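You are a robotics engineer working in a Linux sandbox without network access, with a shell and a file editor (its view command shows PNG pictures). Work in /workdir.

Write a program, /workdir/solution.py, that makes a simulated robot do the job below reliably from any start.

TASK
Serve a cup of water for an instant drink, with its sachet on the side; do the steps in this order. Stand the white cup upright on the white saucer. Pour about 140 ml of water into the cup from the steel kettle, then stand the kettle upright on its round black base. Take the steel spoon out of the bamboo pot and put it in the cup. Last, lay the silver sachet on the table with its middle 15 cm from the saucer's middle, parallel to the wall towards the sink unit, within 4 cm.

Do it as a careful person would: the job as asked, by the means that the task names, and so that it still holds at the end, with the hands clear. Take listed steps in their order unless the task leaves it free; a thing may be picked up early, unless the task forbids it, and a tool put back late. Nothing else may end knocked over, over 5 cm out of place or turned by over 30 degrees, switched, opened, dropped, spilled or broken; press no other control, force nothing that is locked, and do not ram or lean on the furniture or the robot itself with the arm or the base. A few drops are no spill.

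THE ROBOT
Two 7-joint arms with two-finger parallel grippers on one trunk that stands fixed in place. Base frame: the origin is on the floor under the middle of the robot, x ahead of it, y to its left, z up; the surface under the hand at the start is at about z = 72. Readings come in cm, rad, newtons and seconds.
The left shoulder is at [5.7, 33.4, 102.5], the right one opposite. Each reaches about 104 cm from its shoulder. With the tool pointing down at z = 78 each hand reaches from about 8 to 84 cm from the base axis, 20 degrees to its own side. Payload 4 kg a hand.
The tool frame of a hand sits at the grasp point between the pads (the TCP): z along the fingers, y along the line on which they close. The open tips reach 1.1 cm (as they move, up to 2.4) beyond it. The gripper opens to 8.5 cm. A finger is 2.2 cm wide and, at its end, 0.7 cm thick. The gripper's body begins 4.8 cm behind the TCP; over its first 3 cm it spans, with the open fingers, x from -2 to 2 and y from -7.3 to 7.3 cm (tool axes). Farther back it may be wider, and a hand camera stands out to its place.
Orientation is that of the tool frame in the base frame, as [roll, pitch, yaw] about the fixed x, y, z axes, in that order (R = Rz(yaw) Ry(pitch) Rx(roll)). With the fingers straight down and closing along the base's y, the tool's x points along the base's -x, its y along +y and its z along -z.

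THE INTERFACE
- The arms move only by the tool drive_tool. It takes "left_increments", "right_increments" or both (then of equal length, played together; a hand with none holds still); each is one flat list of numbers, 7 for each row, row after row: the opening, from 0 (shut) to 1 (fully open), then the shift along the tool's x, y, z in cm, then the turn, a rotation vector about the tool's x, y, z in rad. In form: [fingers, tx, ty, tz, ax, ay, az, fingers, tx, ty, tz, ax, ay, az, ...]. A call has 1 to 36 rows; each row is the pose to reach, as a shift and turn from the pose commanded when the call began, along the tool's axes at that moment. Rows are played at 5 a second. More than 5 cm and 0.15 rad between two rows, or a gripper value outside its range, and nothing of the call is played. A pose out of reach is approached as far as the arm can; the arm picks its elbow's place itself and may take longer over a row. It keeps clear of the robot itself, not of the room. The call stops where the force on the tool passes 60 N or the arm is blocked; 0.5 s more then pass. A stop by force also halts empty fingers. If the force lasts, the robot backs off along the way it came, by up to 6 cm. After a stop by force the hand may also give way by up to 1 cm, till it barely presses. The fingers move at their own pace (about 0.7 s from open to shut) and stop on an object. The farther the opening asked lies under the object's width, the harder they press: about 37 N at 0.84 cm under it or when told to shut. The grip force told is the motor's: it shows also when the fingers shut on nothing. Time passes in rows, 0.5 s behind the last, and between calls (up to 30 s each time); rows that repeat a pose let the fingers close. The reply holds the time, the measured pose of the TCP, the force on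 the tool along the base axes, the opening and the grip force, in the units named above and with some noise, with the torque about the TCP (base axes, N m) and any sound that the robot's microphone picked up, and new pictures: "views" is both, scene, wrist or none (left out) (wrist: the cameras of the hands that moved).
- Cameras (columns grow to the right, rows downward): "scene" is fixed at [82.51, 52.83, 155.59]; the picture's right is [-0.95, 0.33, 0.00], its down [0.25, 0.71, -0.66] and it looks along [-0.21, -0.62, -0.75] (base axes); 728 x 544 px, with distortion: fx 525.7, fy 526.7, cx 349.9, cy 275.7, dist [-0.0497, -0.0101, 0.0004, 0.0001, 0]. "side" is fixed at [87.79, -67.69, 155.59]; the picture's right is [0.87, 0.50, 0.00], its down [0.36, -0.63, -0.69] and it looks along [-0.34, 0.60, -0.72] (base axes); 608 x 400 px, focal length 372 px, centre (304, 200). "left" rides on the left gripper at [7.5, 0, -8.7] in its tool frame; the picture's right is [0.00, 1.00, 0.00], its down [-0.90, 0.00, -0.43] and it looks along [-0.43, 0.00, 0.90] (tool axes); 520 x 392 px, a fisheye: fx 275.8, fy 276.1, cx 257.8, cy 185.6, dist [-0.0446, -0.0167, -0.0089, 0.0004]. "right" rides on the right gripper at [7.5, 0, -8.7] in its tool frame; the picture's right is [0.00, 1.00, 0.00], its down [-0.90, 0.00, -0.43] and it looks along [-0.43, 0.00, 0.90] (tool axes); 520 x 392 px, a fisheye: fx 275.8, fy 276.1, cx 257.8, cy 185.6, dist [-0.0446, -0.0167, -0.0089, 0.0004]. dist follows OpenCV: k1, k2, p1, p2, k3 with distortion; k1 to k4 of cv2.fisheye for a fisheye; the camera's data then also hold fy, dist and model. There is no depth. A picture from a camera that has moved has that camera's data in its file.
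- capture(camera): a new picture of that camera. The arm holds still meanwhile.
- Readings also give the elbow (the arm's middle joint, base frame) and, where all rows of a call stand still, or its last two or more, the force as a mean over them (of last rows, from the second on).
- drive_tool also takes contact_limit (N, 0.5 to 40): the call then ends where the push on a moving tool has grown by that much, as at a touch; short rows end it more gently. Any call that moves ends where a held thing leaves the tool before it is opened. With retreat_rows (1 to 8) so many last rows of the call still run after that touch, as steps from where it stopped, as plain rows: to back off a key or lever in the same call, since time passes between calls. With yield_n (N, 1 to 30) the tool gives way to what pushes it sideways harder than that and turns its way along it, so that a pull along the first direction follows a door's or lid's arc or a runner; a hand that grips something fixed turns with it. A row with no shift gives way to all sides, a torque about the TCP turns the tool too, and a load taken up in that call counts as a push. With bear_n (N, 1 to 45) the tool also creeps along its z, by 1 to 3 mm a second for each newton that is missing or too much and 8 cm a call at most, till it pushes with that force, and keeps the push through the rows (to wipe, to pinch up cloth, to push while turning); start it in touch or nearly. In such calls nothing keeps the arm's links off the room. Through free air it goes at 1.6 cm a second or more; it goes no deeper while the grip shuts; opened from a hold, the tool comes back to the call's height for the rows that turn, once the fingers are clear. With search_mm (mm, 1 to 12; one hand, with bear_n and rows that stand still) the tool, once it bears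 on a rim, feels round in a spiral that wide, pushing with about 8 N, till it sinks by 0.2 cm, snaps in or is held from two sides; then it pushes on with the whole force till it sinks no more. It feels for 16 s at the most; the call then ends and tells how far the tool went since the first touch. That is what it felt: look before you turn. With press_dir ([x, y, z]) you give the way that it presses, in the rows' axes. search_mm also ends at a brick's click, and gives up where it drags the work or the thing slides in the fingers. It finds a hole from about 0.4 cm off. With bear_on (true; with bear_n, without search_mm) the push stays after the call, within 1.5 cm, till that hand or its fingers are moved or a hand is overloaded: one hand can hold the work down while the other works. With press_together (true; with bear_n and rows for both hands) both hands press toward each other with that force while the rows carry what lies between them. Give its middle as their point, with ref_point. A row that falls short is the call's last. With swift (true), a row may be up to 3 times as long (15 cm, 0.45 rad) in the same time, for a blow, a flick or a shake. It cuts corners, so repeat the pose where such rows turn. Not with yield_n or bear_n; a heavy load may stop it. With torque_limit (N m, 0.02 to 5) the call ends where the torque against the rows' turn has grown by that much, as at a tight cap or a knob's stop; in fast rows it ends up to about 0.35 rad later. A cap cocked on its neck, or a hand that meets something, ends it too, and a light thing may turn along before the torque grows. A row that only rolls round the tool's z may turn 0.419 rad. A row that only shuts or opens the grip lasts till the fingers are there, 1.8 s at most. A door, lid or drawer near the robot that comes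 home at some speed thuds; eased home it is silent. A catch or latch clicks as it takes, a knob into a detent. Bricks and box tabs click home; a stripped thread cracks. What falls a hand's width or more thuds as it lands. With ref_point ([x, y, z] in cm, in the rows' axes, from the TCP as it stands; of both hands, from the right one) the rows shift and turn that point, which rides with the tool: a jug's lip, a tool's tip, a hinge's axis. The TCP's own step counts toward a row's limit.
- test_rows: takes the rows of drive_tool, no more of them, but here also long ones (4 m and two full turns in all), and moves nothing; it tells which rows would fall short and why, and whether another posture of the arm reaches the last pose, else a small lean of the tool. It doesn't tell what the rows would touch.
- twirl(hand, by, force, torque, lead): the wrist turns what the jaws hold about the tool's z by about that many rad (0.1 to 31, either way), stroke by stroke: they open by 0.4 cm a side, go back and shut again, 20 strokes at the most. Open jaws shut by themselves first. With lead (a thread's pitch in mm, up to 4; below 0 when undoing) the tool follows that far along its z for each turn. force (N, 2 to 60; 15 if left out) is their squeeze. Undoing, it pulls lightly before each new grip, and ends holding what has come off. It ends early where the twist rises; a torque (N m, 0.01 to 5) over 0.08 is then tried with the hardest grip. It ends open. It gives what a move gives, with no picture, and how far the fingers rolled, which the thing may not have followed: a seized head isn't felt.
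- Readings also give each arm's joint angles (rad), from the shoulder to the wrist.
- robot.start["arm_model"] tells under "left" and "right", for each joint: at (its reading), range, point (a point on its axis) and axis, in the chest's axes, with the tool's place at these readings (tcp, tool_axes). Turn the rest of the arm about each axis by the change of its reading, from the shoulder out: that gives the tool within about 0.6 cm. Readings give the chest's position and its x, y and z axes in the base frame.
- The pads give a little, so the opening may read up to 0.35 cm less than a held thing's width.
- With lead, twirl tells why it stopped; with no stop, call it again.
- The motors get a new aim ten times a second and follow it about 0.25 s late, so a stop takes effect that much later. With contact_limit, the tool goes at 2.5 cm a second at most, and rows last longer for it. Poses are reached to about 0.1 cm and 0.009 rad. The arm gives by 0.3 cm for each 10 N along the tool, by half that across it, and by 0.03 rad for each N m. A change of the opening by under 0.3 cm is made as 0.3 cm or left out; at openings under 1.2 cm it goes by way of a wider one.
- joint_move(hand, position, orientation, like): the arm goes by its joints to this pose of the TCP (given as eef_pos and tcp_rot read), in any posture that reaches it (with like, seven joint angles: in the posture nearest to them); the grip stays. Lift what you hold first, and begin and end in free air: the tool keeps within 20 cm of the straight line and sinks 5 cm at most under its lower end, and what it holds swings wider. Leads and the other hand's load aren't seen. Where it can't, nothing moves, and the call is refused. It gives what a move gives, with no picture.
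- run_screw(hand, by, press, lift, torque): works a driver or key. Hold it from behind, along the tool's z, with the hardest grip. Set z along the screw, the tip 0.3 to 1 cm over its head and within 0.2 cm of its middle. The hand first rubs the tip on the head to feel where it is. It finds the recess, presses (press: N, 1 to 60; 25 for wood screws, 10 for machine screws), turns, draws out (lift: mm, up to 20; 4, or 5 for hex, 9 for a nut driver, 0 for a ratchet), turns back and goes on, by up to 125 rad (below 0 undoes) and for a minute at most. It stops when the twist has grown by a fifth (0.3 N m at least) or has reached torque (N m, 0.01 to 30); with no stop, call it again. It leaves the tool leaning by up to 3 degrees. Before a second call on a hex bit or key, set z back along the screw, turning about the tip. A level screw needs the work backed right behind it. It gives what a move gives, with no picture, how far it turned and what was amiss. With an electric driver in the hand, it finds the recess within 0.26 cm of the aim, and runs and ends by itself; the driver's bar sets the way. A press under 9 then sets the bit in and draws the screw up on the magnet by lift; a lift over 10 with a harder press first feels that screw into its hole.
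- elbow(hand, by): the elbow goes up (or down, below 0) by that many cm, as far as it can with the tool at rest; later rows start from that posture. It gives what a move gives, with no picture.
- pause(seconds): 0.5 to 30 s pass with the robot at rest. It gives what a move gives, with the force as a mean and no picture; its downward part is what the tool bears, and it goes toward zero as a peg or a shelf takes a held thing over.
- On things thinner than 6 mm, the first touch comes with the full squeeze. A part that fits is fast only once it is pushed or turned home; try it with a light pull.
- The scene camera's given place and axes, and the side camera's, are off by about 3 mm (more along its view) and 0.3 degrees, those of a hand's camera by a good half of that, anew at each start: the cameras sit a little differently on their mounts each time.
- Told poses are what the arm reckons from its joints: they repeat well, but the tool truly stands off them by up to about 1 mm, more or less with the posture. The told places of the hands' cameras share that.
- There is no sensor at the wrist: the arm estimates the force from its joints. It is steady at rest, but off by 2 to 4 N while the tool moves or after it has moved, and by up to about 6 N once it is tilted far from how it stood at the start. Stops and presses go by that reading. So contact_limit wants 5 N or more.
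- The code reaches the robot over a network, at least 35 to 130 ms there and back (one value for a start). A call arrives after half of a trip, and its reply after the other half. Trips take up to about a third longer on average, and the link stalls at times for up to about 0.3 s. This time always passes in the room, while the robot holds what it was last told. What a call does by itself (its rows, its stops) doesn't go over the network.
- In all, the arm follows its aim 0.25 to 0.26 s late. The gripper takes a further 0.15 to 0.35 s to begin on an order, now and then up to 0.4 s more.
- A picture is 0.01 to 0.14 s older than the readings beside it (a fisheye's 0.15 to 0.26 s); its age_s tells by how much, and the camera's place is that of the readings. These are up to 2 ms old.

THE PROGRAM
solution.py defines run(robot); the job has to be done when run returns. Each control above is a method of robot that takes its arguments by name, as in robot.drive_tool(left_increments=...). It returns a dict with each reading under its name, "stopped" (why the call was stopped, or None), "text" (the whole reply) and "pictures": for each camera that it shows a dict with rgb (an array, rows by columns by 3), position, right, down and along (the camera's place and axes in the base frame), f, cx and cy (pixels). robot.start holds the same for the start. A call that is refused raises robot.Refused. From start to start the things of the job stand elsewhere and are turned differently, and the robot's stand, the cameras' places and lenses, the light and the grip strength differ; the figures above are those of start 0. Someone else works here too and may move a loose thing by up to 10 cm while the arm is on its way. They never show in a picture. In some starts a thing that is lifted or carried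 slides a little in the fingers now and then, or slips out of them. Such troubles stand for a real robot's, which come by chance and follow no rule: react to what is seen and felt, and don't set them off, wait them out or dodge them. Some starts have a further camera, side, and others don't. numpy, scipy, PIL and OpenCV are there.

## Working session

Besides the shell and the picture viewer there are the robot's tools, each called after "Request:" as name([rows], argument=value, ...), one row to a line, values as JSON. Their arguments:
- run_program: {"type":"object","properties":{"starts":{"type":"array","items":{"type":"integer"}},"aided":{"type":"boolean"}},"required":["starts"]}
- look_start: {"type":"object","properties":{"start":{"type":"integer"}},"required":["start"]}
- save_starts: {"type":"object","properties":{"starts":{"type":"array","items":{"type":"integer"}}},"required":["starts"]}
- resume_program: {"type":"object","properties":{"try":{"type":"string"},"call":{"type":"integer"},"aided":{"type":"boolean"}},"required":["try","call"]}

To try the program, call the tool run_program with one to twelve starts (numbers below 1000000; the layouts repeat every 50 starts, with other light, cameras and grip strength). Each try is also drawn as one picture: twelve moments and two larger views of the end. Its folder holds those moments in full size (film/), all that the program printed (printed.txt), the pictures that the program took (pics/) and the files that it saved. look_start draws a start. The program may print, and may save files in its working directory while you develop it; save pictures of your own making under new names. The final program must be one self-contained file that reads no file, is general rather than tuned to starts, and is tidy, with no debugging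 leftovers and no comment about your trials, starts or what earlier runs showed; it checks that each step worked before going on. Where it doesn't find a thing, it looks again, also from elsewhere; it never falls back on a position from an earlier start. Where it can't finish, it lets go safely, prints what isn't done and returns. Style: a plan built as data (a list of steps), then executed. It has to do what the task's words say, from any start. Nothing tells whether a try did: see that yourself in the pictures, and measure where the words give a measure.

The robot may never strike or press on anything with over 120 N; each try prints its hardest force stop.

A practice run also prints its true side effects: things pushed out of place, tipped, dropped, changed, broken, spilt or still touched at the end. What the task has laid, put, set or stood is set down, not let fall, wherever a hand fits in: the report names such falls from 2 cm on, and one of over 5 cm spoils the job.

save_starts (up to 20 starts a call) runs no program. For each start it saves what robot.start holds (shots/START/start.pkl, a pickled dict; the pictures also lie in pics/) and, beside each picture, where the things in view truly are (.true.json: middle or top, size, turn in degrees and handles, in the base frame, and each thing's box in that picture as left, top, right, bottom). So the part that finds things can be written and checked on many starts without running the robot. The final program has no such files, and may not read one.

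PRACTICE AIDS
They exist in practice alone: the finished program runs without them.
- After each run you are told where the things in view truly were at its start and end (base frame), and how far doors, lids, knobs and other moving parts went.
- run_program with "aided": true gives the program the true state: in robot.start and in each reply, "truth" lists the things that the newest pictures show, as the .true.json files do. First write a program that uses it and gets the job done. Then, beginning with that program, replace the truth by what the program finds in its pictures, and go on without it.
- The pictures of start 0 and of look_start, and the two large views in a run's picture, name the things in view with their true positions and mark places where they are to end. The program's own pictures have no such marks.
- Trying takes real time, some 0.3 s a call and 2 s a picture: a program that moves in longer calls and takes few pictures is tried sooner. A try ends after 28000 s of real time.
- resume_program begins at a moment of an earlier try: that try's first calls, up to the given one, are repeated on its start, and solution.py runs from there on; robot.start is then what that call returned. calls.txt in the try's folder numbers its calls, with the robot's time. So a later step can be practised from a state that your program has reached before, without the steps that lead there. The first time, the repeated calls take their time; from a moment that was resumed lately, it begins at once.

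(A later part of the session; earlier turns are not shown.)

View /tmp/v.png

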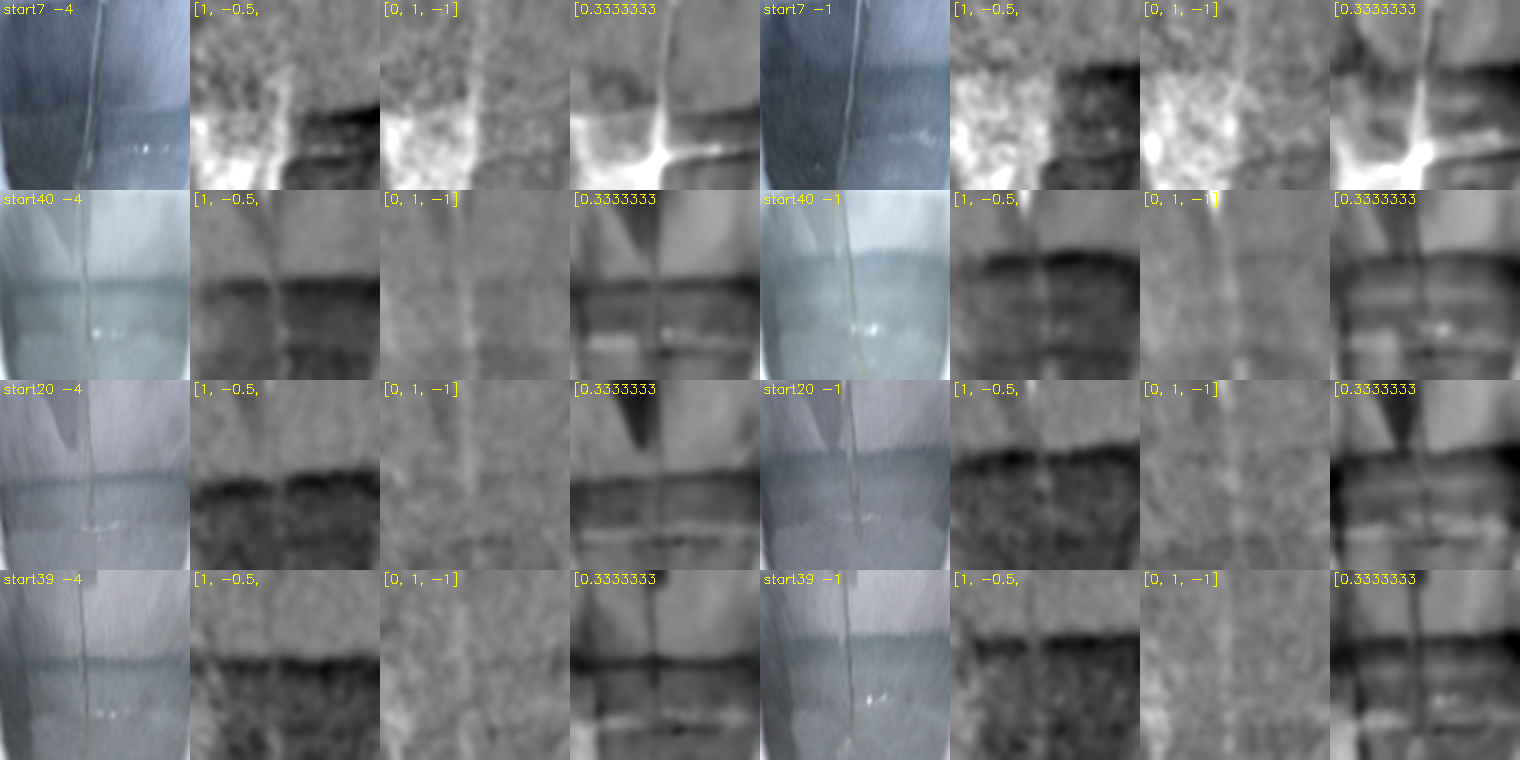

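```bash
cd /workdir; wc -l src/*.py; cat src/a_geometry.py src/b_arms.py
```

```text
   85 src/a_geometry.py
  306 src/b_arms.py
  182 src/c_vision.py
  698 src/d_job.py
 1271 total
"""Serve a cup of water on its saucer, with a spoon in it and a drink sachet beside it.

Lengths are in cm and angles in rad. A pose is a pair (place, rotation matrix) in the base frame.
"""
from collections import namedtuple
from itertools import product

import cv2
import numpy as np
from scipy.spatial.transform import Rotation

TABLE = 72.0
TALLEST = 24.0  # nothing on the table stands higher
UP = np.array([0.0, 0.0, 1.0])
DEG = np.pi / 180


class Trouble(Exception):
    """A step could not go on as planned."""


# ---------------------------------------------------------------- geometry

def unit(v):
    return np.asarray(v, float) / np.linalg.norm(v)


def toward(heading):
    return np.array([np.cos(heading), np.sin(heading), 0.0])


def heading_of(v):
    return np.arctan2(v[1], v[0])


def wrap(angle):
    return (angle + np.pi) % (2 * np.pi) - np.pi


def apart(a, b):
    return np.hypot(a[0] - b[0], a[1] - b[1])


def turn(vector):
    return Rotation.from_rotvec(vector).as_matrix()


def turn_vector(matrix):
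    return Rotation.from_matrix(matrix).as_rotvec()


def frame(z, x):
    """The rotation with this z axis, and its x axis as near to x as it can be."""
    z = unit(z)
    x = unit(x - np.dot(x, z) * z)
    return np.column_stack([x, np.cross(z, x), z])


def compose(a, b):
    return a[0] + a[1] @ b[0], a[1] @ b[1]


def inverse(pose):
    return -pose[1].T @ pose[0], pose[1].T


def raised(pose, height):
    return pose[0] + height * UP, pose[1]


def backed(pose, length):
    return pose[0] - length * pose[1][:, 2], pose[1]


def steps_between(a, b, shift, angle):
    return max(1, int(np.ceil(max(np.linalg.norm(b[0] - a[0]) / shift,
                                  np.linalg.norm(turn_vector(a[1].T @ b[1])) / angle) - 1e-6)))


def between(a, b, count):
    """Even steps from pose a, which is left out, to pose b."""
    parts = np.arange(1, count + 1)[:, None] / count
    return list(zip(a[0] + parts * (b[0] - a[0]), a[1] @ turn(parts * turn_vector(a[1].T @ b[1]))))


# ---------------------------------------------------------------- arms

OPEN = 8.5
CAMERA = (np.array([7.5, 0.0, -8.7]), frame([-0.43, 0.0, 0.903], np.array([1.0, 0.0, 0.0])))
# Balls (x, y, z, radius) round the gripper's body, its camera and the wrist, in the tool frame.
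WRIST_BALLS = np.array([[0, 0, -7.5, 2.9], [0, 0, -11.5, 4.3], [0, 0, -16, 4.7], [0, 0, -21, 4.7],
                        [0, 0, -26, 4.9], [0, 0, -31, 5.3], [7.3, 0, -10.2, 2.7], [-5, 0, -11, 2.5],
                        [6, 2.2, -17.5, 2.6], [6, -2.2, -17.5, 2.6]])
# Upright cylinders (x, y, radius, top) round the robot's own stand.
STAND = [(0, 0, 4, 200), (6, 33, 5.5, 108), (6, -33, 5.5, 108)] + [(4, y, 13, 74) for y in range(-36, 37, 9)]
SHELF = (23, 133)  # how far the wall shelf stands out, and the height of its underside
HOME = np.array([-1.0, 0.4, -0.9, 1.55, 0.35, 1.4, 1.3])  # joint angles with the hand high and to its own side

Way = namedtuple('Way', 'cost poses label', defaults=[None])


def fingertip(opening):
    """How far the fingers' ends reach beyond the TCP."""
    return 2.35 - 1.25 * (opening / OPEN) ** 2.5


def finger_balls(opening):
    half = opening / 2
    side = [[0, half + 0.4, 0.6, 1.2], [0, half + 0.8, -1.5, 1.4], [0, half + 1.4, -3.8, 1.7],
            [0, 3.6 + 0.35 * half, -6.5, 2.1]]
    return np.vstack([side, np.multiply(side, [1, -1, 1, 1])])


def gap_to(posts, centres, radii):
    """The least gap between upright cylinders (x, y, radius, top) and each set of balls."""
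    x, y, radius, top = np.array(posts, float).T
    side, above = np.hypot(centres[..., :1] - x, centres[..., 1:2] - y) - radius, centres[..., 2:] - top
    gap = np.hypot(np.maximum(side, 0), np.maximum(above, 0)) + np.minimum(np.maximum(side, above), 0)
    return (gap - radii[:, None]).min((1, 2))


class Chain:
    """Kinematics of one arm, for many postures at once."""

    def __init__(self, start, name):
        model, chest = start['arm_model'][name], np.array(start['chest position'])
        self.zero = np.array(model['at'])
        self.points = np.array(model['point']) + chest
        self.axes = np.array([unit(axis) for axis in model['axis']])
        self.tcp = np.array(model['tcp']) + chest
        self.tool = Rotation.from_matrix(np.transpose(model['tool_axes'])).as_matrix()
        self.low, self.high = np.array(model['range']).T
        self.low[[1, 3, 5]] = -0.6, 0.25, 0.2  # keep away from a straight elbow and a straight wrist

    def forward(self, q):
        """Tool places and rotations, and the joints' points and axes."""
        rot, shift = np.tile(np.eye(3), (len(q), 1, 1)), np.zeros((len(q), 3))
        points, axes = np.empty((len(q), 7, 3)), np.empty((len(q), 7, 3))
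        for i in range(7):
            points[:, i], axes[:, i] = rot @ self.points[i] + shift, rot @ self.axes[i]
            rot = rot @ turn(np.outer(q[:, i] - self.zero[i], self.axes[i]))
            shift = points[:, i] - rot @ self.points[i]
        return rot @ self.tcp + shift, rot @ self.tool, points, axes

    def approach(self, q, place, rot, rounds):
        """Least-motion steps toward a pose, as the arm's controller takes them; also the miss in cm."""
        for left in range(rounds, -1, -1):
            at, facing, points, axes = self.forward(q)
            error = np.hstack([(place - at) / 100, turn_vector(rot @ facing.transpose(0, 2, 1))])
            if not left:
                return q, np.linalg.norm(error * [100, 100, 100, 30, 30, 30], axis=1)
            jac = np.concatenate([np.cross(axes, at[:, None] - points) / 100, axes], 2)
            for _ in range(2):
                gram = jac.transpose(0, 2, 1) @ jac + 2e-4 * np.eye(6)
                step = (jac @ np.linalg.solve(gram, error[..., None]))[..., 0]
                jac[((q <= self.low) & (step < 0)) | ((q >= self.high) & (step > 0))] = 0
            q = np.clip(q + step / np.maximum(1, np.abs(step).max(1, keepdims=True) / 0.4), self.low, self.high)

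    def balls(self, q, on_tool):
        """Centres and radii of balls round the arm (the upper arm's come first) and round on_tool."""
        at, facing, points, _ = self.forward(q)
        parts = np.linspace(0, 1, 5)[None, :, None]
        shoulder, elbow, wrist = (points[:, i, None] for i in (1, 3, 5))
        links = [(shoulder + parts * (elbow - shoulder))[:, 2:], (elbow + parts * (wrist - elbow))[:, 1:4]]
        tool = at[:, None] + on_tool[:, :3] @ facing.transpose(0, 2, 1)
        return np.concatenate(links + [tool], 1), np.r_[[5.5] * 3, [5.0] * 3, on_tool[:, 3]]


class Hand:
    """One arm with its gripper and camera: plans ways through the room and drives along them."""

    def __init__(self, robot, name, readings, room):
        self.robot, self.name, self.readings, self.room = robot, name, readings, room
        self.chain = Chain(robot.start, name)
        self.random = np.random.default_rng(0)
        self.other = None
        self.load = np.zeros((0, 4))
        self.asked, self.aim, self.taken_at = OPEN, self.pose, None

    def read(self, what):
        return np.array(self.readings[f'{self.name}_{what}'], float)

    @property
    def pose(self):
        return self.read('eef_pos'), Rotation.from_euler('xyz', self.read('tcp_rot')).as_matrix()

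    @property
    def joints(self):
        return self.read('joint angles')

    @property
    def opening(self):
        return float(self.read('opening'))

    def call(self, control, **arguments):
        try:
            reply = getattr(self.robot, control)(**arguments)
        except self.robot.Refused as refusal:
            raise Trouble(f'{control} was refused: {refusal}') from None
        self.readings.update(reply)
        return reply

    def look(self):
        return Picture(self.call('capture', camera=self.name)['pictures'][self.name], self.pose, self.opening)

    def wait(self, seconds):
        self.call('pause', seconds=float(seconds))

    # planning

    def clearance(self, q, near=(), taken=None, opening=OPEN, load=None):
        """The least gap to the room and the rest of the robot.

        Fingers and load may touch the things named in near, and the thing named by taken is left out.
        """
        load = self.load if load is None else load
        centres, radii = self.chain.balls(q, np.vstack([WRIST_BALLS, finger_balls(opening), load]))
        body = 6 + len(WRIST_BALLS)
        gaps = [gap_to(STAND, centres[:, 3:], radii[3:]) - 1, self.room.gap(centres, radii, (taken, *near)),
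                self.room.gap(centres[:, :body], radii[:body], [taken]),
                (centres[..., 2] - radii)[:, :body if near or taken else None].min(1) - self.room.floor]
        theirs, sizes = self.other.chain.balls(self.other.joints[None],
                                               np.vstack([WRIST_BALLS, finger_balls(OPEN), self.other.load]))
        squares = (centres ** 2).sum(2)[..., None] + (theirs[0] ** 2).sum(1) - 2 * centres @ theirs[0].T
        gaps.append((np.sqrt(np.maximum(squares, 0)) - radii[:, None] - sizes).min((1, 2)) - 3)
        return np.min(gaps, 0)

    def rate(self, q, paths, **room):
        """Follow paths (as many poses each) from the postures q: the cost of each, infinite if it can't be done."""
        counts = [max(steps_between(path[i], path[i + 1], 6, 0.25) for path in paths) for i in range(len(paths[0]) - 1)]
        fine = [[path[0]] + [pose for i, n in enumerate(counts) for pose in between(path[i], path[i + 1], n)]
                for path in paths]
        each = len(q) // len(paths)
        miss, gap, margin = np.zeros(len(q)), np.full(len(q), np.inf), np.full(len(q), np.inf)
        for poses in zip(*fine):
            place, rot = (np.repeat(part, each, 0) for part in zip(*poses))
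            q, error = self.chain.approach(q, place, rot, 3)
            miss, gap = np.maximum(miss, error), np.minimum(gap, self.clearance(q, **room))
            margin = np.minimum(margin, np.minimum(q - self.chain.low, self.chain.high - q).min(1))
        cost = 0.5 * np.maximum(0, 3 - gap) ** 2 + 25 * np.maximum(0, 0.3 - margin) ** 2
        return np.where((miss < 0.3) & (gap > 0.2), cost, np.inf)

    def rank(self, ways, **room):
        """Triples (cost, way, first posture) of the ways that the arm can follow, the best first."""
        ways = [way for way in ways if np.isfinite(way.cost)]
        if not ways:
            return []
        tries = max(6, 240 // len(ways))
        seeds = self.random.uniform([-1.6, 0.1, -2.0, 0.8, -1, 0.8, -2.7], [0.6, 1.8, 0.6, 2.0, 1, 1.8, 2.7], (len(ways), tries, 7))
        seeds[:, 0] = self.joints
        place, rot = (np.repeat(part, tries, 0) for part in zip(*(way.poses[0] for way in ways)))
        q = self.chain.approach(np.clip(seeds.reshape(-1, 7), self.chain.low, self.chain.high), place, rot, 25)[0]
        cost = self.rate(q, [way.poses for way in ways], **room) + np.repeat([way.cost for way in ways], tries)
        cost += 0.25 * np.linalg.norm(q - self.joints, axis=1)
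        return [(cost[i], ways[i // tries], q[i]) for i in np.argsort(cost) if np.isfinite(cost[i])]

    def route(self, goal):
        """Postures that lead to the goal along clear straight lines in joint space, or None."""
        start = self.joints
        need = min(2.0, self.clearance(np.array([start, goal])).min() - 0.3)
        parts = np.linspace(0, 1, 16)[:, None]
        spread = self.random.normal(0, 1, (150, 7)) * self.random.uniform(0.1, 0.7, (150, 1))
        vias = np.clip((start + goal) / 2 + spread, self.chain.low + 0.1, self.chain.high - 0.1)
        vias = sorted(vias, key=lambda via: np.linalg.norm(via - start) + np.linalg.norm(goal - via))
        for via in [(start + goal) / 2] + vias:
            line = np.vstack([start + parts * (via - start), via + parts * (goal - via)])
            if self.clearance(line).min() > need:
                return [via, goal]
        return None

    def begin(self, ways, **room):
        """Go by the joints to the first pose of the best way, and return that way."""
        for _, way, q in self.rank(ways, **room)[:6]:
            route = self.route(q)
            if route:
                self.travel(route)
                self.follow([way.poses[0]])
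                return way
        raise Trouble(f'the {self.name} arm finds no clear way')

    def choose(self, ways, **room):
        """The best of the ways that lead on from the present pose."""
        costs = self.rate(np.tile(self.joints, (len(ways), 1)), [[self.aim] + way.poses for way in ways], **room)
        costs += [way.cost for way in ways]
        if not np.isfinite(costs.min()):
            raise Trouble(f'the {self.name} arm finds no clear way on')
        return ways[int(np.argmin(costs))]

    # moving

    def set_joints(self, q):
        place, rot = (part[0] for part in self.chain.forward(q[None])[:2])
        reply = self.call('joint_move', hand=self.name, position=place.tolist(), like=q.tolist(),
                          orientation=Rotation.from_matrix(rot).as_euler('xyz').tolist())
        self.aim = self.pose
        if reply['stopped']:
            raise Trouble(f'the {self.name} arm was stopped on its way')

    def travel(self, route):
        """Drive the tool along the route if the arm would keep near its postures, else move the joints themselves."""
        ends = [self.joints] + route
        line = np.vstack([np.linspace(a, b, 2 + int(np.abs(b - a).max() / 0.05))[1:] for a, b in zip(ends, route)])
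        poses, kept = list(zip(*self.chain.forward(line)[:2])), [self.aim]
        for pose, then in zip(poses, poses[1:]):
            if steps_between(kept[-1], then, 4.5, 0.14) > 1:
                kept.append(pose)
        kept = kept[1:] + poses[-1:]
        track = [self.joints[None]]
        for pose in kept:
            track.append(self.chain.approach(track[-1], *pose, 4)[0])
        track = np.vstack(track)
        if (np.abs(track[-1] - route[-1]).max() < 0.7 and np.abs(np.diff(track, axis=0)).max() < 0.4
                and self.clearance(track).min() > min(1.5, self.clearance(line).min() - 0.3)):
            self.follow(kept, 4.6, 0.145)
            route = route[-1:]
        for goal in route:
            change = np.abs(goal - self.joints).max()
            if change > 0.15:
                for q in np.linspace(self.joints, goal, 2 + int(change))[1:]:
                    self.set_joints(q)

    def drive(self, rows, **options):
        """Play rows (pose, opening) in one call. Returns why it stopped, or None."""
        to_tool, numbers = inverse(self.aim), []
        for pose, opening in rows:
            shift, rot = compose(to_tool, pose)
            numbers += [min(1.0, max(0.0, opening / OPEN)), *shift, *turn_vector(rot)]
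        stopped = self.call('drive_tool', **{f'{self.name}_increments': [float(n) for n in numbers]}, **options)['stopped']
        self.aim, self.asked = rows[-1]
        if stopped or steps_between(self.aim, self.pose, 1.2, 0.15) > 1:
            self.aim = self.pose
            return stopped or 'fell short'
        return None

    def rows(self, poses, shift, angle, opening=None):
        opening = self.asked if opening is None else opening
        return [(pose, opening) for a, b in zip([self.aim] + poses, poses)
                for pose in between(a, b, steps_between(a, b, shift, angle))]

    def follow(self, poses, shift=3.0, angle=0.1, opening=None):
        """Move the tool through the poses, in steps of at most shift and angle."""
        rows = self.rows(poses, shift, angle, opening)
        for first in range(0, len(rows), 36):
            stopped = self.drive(rows[first:first + 36])
            if stopped:
                raise Trouble(f'{self.name} hand: {stopped}')

    def feel(self, pose, shift, limit=6):
        """Move gently toward the pose, reckoned from where the tool truly is. True if something was touched."""
        self.aim = self.pose
        return bool(self.drive(self.rows([pose], shift, 0.04)[:36], contact_limit=limit))

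    def enclose(self, pose):
        """Bring the open fingers round a thing."""
        if self.feel(pose, 0.8, 8) and np.linalg.norm(self.pose[0] - pose[0]) > 0.5:
            raise Trouble(f'the {self.name} fingers met something')

    def grip(self, opening):
        """Move the fingers alone. A stop halts them, so the order is then given once more."""
        if self.drive([(self.aim, opening)]):
            self.drive([(self.aim, opening)])

    def squeeze(self, opening, thinnest, thickest):
        self.grip(opening)
        if not thinnest < self.opening < thickest or self.read('gripper_force') < 2:
            raise Trouble(f'the {self.name} fingers closed to {self.opening:.1f} cm')
        self.taken_at = self.aim

    def release(self, opening):
        self.grip(opening)
        self.taken_at = None

    def let_go(self):
        """Put what the fingers still hold back where they took it, and draw the hand away."""
        if self.taken_at and self.opening > 0.25 and self.read('gripper_force') > 1:
            lift = max(2.0, self.aim[0][2] - self.taken_at[0][2])
            self.follow([raised(self.aim, 1), raised(self.taken_at, lift + 1), raised(self.taken_at, 2)], 2)
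            self.feel(self.taken_at, 0.3)
        self.release(min(OPEN, self.opening + 2))
        if self.aim[0][2] < TABLE + TALLEST:
            self.drive(self.rows([backed(self.aim, 7), raised(backed(self.aim, 7), 4)], 1.5, 0.1))

    def go_home(self):
        if np.abs(self.joints - HOME).max() < 0.2:
            return
        route = self.route(HOME)
        if not route:
            raise Trouble(f'the {self.name} arm finds no clear way home')
        self.travel(route)
```

```bash
cd /workdir; cat src/c_vision.py
```

```text
# ---------------------------------------------------------------- seeing

Thing = namedtuple('Thing', 'place heading', defaults=[0.0])  # the middle of its foot, and the way its x axis points
# Points in a thing's frame where a cue holds. With normals they lie on an outline, outside which it does not hold.
Part = namedtuple('Part', 'cue weight points normals', defaults=[None])

# Heights over the cup's foot, and its inner radius there.
CUP_INSIDE = np.array([[0.7, 2.8], [1.2, 3.0], [1.5, 3.25], [2.0, 3.5], [3.0, 3.85], [4.5, 4.12], [6.0, 4.25]])
# Points along the middle of the kettle's handle.
HANDLE = np.array([[13.4, 0, 8.6], [13.8, 0, 10.4], [13.9, 0, 12.2], [13.8, 0, 14], [13.5, 0, 16], [12.6, 0, 17.9]])


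def ring(centre, radii, heights, angles):
    """Points on circles about an upright axis: one row for each radius and height, one column for each angle."""
    radii, heights = np.broadcast_arrays(radii, heights)
    outward = np.stack([np.cos(angles), np.sin(angles), 0 * angles], -1)
    return centre + radii[:, None, None] * outward + heights[:, None, None] * UP


def circle(radius, height, count=24):
    outward = ring(0, [1.0], [0.0], np.arange(count) * 2 * np.pi / count)[0]
    return radius * outward + height * UP, outward


def sides(*corners, count=8):
    """Points and normals along a line through the corners on a thing's left side, and along its mirror image."""
    corners = np.array(corners, float)
    at = np.linspace(0, len(corners) - 1, 2 * count + 1)[1::2]
    steps = np.diff(corners, axis=0)[at.astype(int)]
    points, normals = corners[at.astype(int)] + steps * (at % 1)[:, None], np.cross(UP, steps)
    normals /= np.linalg.norm(normals, axis=1, keepdims=True)
    return np.vstack([points, points * [1, -1, 1]]), np.vstack([normals, normals * [1, -1, 1]])


# How each thing looks from above, and the kettle's handle from the side.
LOOKS = {
    'saucer': [Part('pale', 4, *circle(7.4, 1.8)), Part('pale', 1, circle(3.5, 1, 8)[0])],
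    'cup': [Part('pale', 4, *circle(4.8, 5.8)), Part('pale', 1, circle(2, 5, 8)[0]),
            Part('pale', 1.5, *sides([5.4, 0.6, 4.9], [7.1, 0.6, 4.9], count=3))],
    'inside of the cup': [Part('grey', 1, circle(2.5, 5.8, 16)[0])],
    'rim': [Part(cue, weight, circle(radius, 0, 48)[0] @ turn([0, 2.5 * DEG, 0]) + 5.9 * UP)  # it may lean a little
            for cue, weight, radius in (('light', 2, 4.45), ('shade', 1, 3.98), ('shade', 1, 4.92))],
    'kettle': [Part('black', 3, *circle(5.75, 20.3)), Part('black', 0.5, circle(3, 20.6, 8)[0]),
               Part('black', 3.5, *sides([7, 1.6, 20.6], [12.6, 1.6, 20.6], count=5)),
               Part('black', 1.5, *sides([-8, 0.4, 19.9], [-5.3, 2.6, 20.1], count=3))],
    'switch': [Part('red', 1, np.array([[11.25, 0, 22.2]]))],
    'handle': [Part('dark', 3, HANDLE), Part('bare', 2, HANDLE + [2.6, 0, 0.7])],
    'base': [Part('black', 4, *circle(9.5, 1.5)), Part('black', 1, circle(4.5, 1.6, 8)[0])],
    'pot': [Part('dark', 4, *circle(3.55, 10)), Part('dark', 1, circle(1.5, 10, 8)[0])],
    'mug': [Part('green', 1, circle(3.2, 2, 8)[0]), Part('green', 1, circle(3.2, 5, 8)[0])],
    'sachet': [Part('pale', 0.5, *circle(3.9, 0.5)), Part('pale', 1, circle(1.8, 0.8, 8)[0]),
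               Part('pale', 4, *sides([-3.25, 0, 0.5], [-3.25, 4.1, 0.5], [0, 4.1, 0.5], [3.25, 4.1, 0.5],
                                      [3.25, 0, 0.5], count=12))],
    'leaning spoon': [Part('bare', 1, *sides([-2.8, 0.75, 1.0], [2.2, 0.3, 8.5])),
                      Part('grey', 1, *sides([5.2, 1.8, 12.8], [6.2, 1.4, 14.4], [6.8, 0, 15.1], count=4))],
    'spoon': [Part('grey', 1, *sides([-8.6, 0.7, 0.4], [2.6, 0.3, 1], count=10)),
              Part('grey', 1, *sides([3.2, 0.5, 1], [4.4, 1.5, 1], [6, 1.8, 1], [7.8, 1.3, 1], [8.8, 0, 1], count=8))],
    'stirring spoon': [Part('grey', 1, *sides([7.6, 0.55, 8.4], [11.6, 0.7, 11.1]))],
}
ROUND = ('saucer', 'base', 'pot', 'mug')


class Picture:
    """A hand camera's picture, and cues from -1 to 1 that tell the things from the wooden table."""

    def __init__(self, data, tool, opening):
        self.data = data
        self.rgb = np.asarray(data['rgb'], np.float32)
        self.eye = np.array(data['position'], float)
        self.axes = np.array([data['right'], data['down'], data['along']], float)
        self.clear = self.beside_fingers(tool, opening)
        red, green, blue = np.moveaxis(cv2.GaussianBlur(self.rgb, (0, 0), 0.8) + 5, -1, 0)
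        warm, tint, light = np.log(red / blue), np.log(green / red), red + green + blue
        lit = self.clear & (light > 0.6 * np.median(light[self.clear]))
        wood = lit & (warm > np.percentile(warm[lit], 80) - 0.2)
        warm, tint, light = warm - np.median(warm[wood]), tint - np.median(tint[wood]), light / np.median(light[wood])
        grey, bright = (-0.29 - warm) / 0.12, np.log(light / cv2.GaussianBlur(light, (0, 0), 5)) / 0.05
        cues = {'wood': np.minimum(-grey, (light - 0.3) / 0.1), 'grey': grey, 'light': bright, 'shade': -bright,
                'pale': np.minimum(np.minimum(grey, (light - 0.42) / 0.12), (0.3 - tint) / 0.08),
                'black': np.minimum(grey + 1, (0.55 - light) / 0.2), 'dark': (0.5 - light) / 0.15,
                'bare': (light - 0.2) / 0.1, 'green': np.minimum((tint - 0.35) / 0.1, (light - 0.2) / 0.1),
                'red': np.minimum((-0.4 - tint) / 0.1, (light - 0.15) / 0.1)}
        self.cues = {name: (np.clip(cue, -1, 1) * self.clear).astype(np.float32) for name, cue in cues.items()}

    def beside_fingers(self, tool, opening):
        """The pixels that show the room, not the gripper or the lens's dark corners."""
        height, width = self.rgb.shape[:2]
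        half, tip = opening / 2, 2.7 - 1.3 * opening / OPEN
        side = np.array([[2, 1, -4.2], [-1.3, half - 0.4, -2], [-1.3, half - 0.4, tip], [1.5, half - 0.4, tip],
                         [1.5, half + 1.4, tip], [1.8, half + 2.6, -1.5], [2.5, 8.5, -4.5]])
        line = self.project(tool[0] + np.vstack([side[::-1] * [1, -1, 1], side]) @ tool[1].T)
        clear = cv2.circle(np.zeros((height, width), np.uint8), (width // 2, height // 2), int(0.5 * width), 1, -1)
        return cv2.fillPoly(clear, [np.vstack([[0, height], line, [width, height]]).astype(np.int32)], 0) > 0

    def hide(self, points, cues=None):
        """Draw no conclusions from the part of the picture that these points span."""
        hull = cv2.convexHull(self.project(points).astype(np.int32))
        for name in cues or self.cues:
            cv2.fillConvexPoly(self.cues[name], hull, 0)

    def project(self, points):
        x, y, z = np.moveaxis((points - self.eye) @ self.axes.T, -1, 0)
        aside = np.hypot(x, y) + 1e-9
        angle = np.minimum(np.arctan2(aside, z), 1.35)
        scale = angle * np.polyval([*self.data['dist'][::-1], 1], angle ** 2) / aside
        return np.stack([self.data['cx'] + self.data['f'] * x * scale, self.data['cy'] + self.data['fy'] * y * scale], -1)

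    def sample(self, image, points):
        """The image's values at a two-dimensional array of points; 0 outside it."""
        return cv2.remap(image, self.project(points).astype(np.float32), None, cv2.INTER_LINEAR)

    def match(self, parts, places, headings, margin):
        """How well a thing at each of these places, so turned, agrees with the picture: from -1 to 1."""
        cos, sin = np.cos(headings)[:, None], np.sin(headings)[:, None]

        def mean(cue, points):
            x, y, z = points.T
            there = places[:, None] + np.stack([cos * x - sin * y, sin * x + cos * y, z + 0 * cos], -1)
            return self.sample(self.cues[cue], there).mean(1)

        scores = [mean(cue, points) if normals is None else
                  (mean(cue, points - margin * normals) - mean(cue, points + margin * normals)) / 2
                  for cue, _, points, normals in parts]
        return np.average(scores, 0, [part.weight for part in parts])


def agreement(pictures, parts, places, headings, margin):
    return sum(np.maximum(picture.match(parts, places, headings, margin), 0) ** 3 for picture in pictures) ** (1 / 3)


def spread(shifts, angles):
    x, y, angle = (part.ravel() for part in np.meshgrid(shifts, shifts, angles))
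    return np.c_[x, y, 0 * x], angle


def refine(pictures, look, guess):
    """The best match close to the guess, in ever finer steps: (thing, how well it agrees)."""
    (place, heading), steps = guess, np.arange(-3, 4)
    for step, margin, angle in ((0.45, 0.6, 0.09), (0.2, 0.35, 0.04), (0.07, 0.2, 0.012)):
        shifts, angles = spread(steps * step, [0] if look in ROUND else steps * angle)
        scores = agreement(pictures, LOOKS[look], place + shifts, heading + angles, margin)
        best = scores >= scores.max() - 0.004
        place, heading = place + shifts[best].mean(0), heading + angles[best].mean()
    return Thing(place, wrap(heading)), agreement(pictures, LOOKS[look], place[None], np.array([heading]), 0.45)[0]


def search(pictures, look, places):
    """The best match near any of these places, turned whichever way: (thing, how well it agrees)."""
    parts, turns = LOOKS[look], np.zeros(1) if look in ROUND else np.arange(24) * 15 * DEG
    if 'spoon' not in look:  # the other things' first two parts are round, which narrows the places down quickly
        places = places[np.argsort(-agreement(pictures, parts[:2], places, np.zeros(len(places)), 1.0))[:40]]
    scores = np.array([agreement(pictures, parts, places, np.full(len(places), heading), 0.9) for heading in turns])
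    found = []
    for _ in range(3):
        row, column = np.unravel_index(np.argmax(scores), scores.shape)
        found.append(refine(pictures, look, Thing(places[column], turns[row])))
        scores[np.ix_(np.abs(wrap(turns - turns[row])) < 0.6, np.linalg.norm(places - places[column], axis=1) < 3)] = 0
    return max(found, key=lambda match: match[1])


def table_span(pictures):
    """The x of the table's front edge and of the wall behind it."""
    xs, ys = np.arange(5, 135, 0.5), np.arange(-45, 40, 2.0)
    grid = np.stack(np.broadcast_arrays(xs[:, None], ys, TABLE), -1)
    wood = np.max([picture.sample(picture.cues['wood'], grid) for picture in pictures], 0)
    inside = np.cumsum((wood > 0.3).mean(1) - 0.35)
    wall = int(np.argmax(inside))
    return xs[np.argmin(inside[:wall + 1])], xs[wall]


def water_in(picture, cup):
    """The millilitres in the cup, from the line round its far wall below which the wall looks less red."""
    heights = np.arange(CUP_INSIDE[0, 0], 5.75, 0.05)
    radii = np.interp(heights, *CUP_INSIDE.T)
    wall = ring(cup, radii, heights, heading_of(cup - picture.eye) + np.linspace(-1.1, 1.1, 60))
    redness = np.log(picture.sample(picture.rgb, wall) + 5) @ [1.05, -0.5, -0.5]
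    rise = cv2.filter2D(redness.reshape(len(heights), -1, 5).mean(2), -1, np.r_[[-1] * 6, 0, [1] * 6][:, None] / 6)
    score = np.clip(rise, -0.02, 0.08).mean(1) * (heights > 1.4) * (heights < 5.4)
    line = int(np.argmax(score))
    return float(np.sum(np.pi * radii[:line + 1] ** 2) * 0.05) if score[line] > 0.021 else 0.0
```

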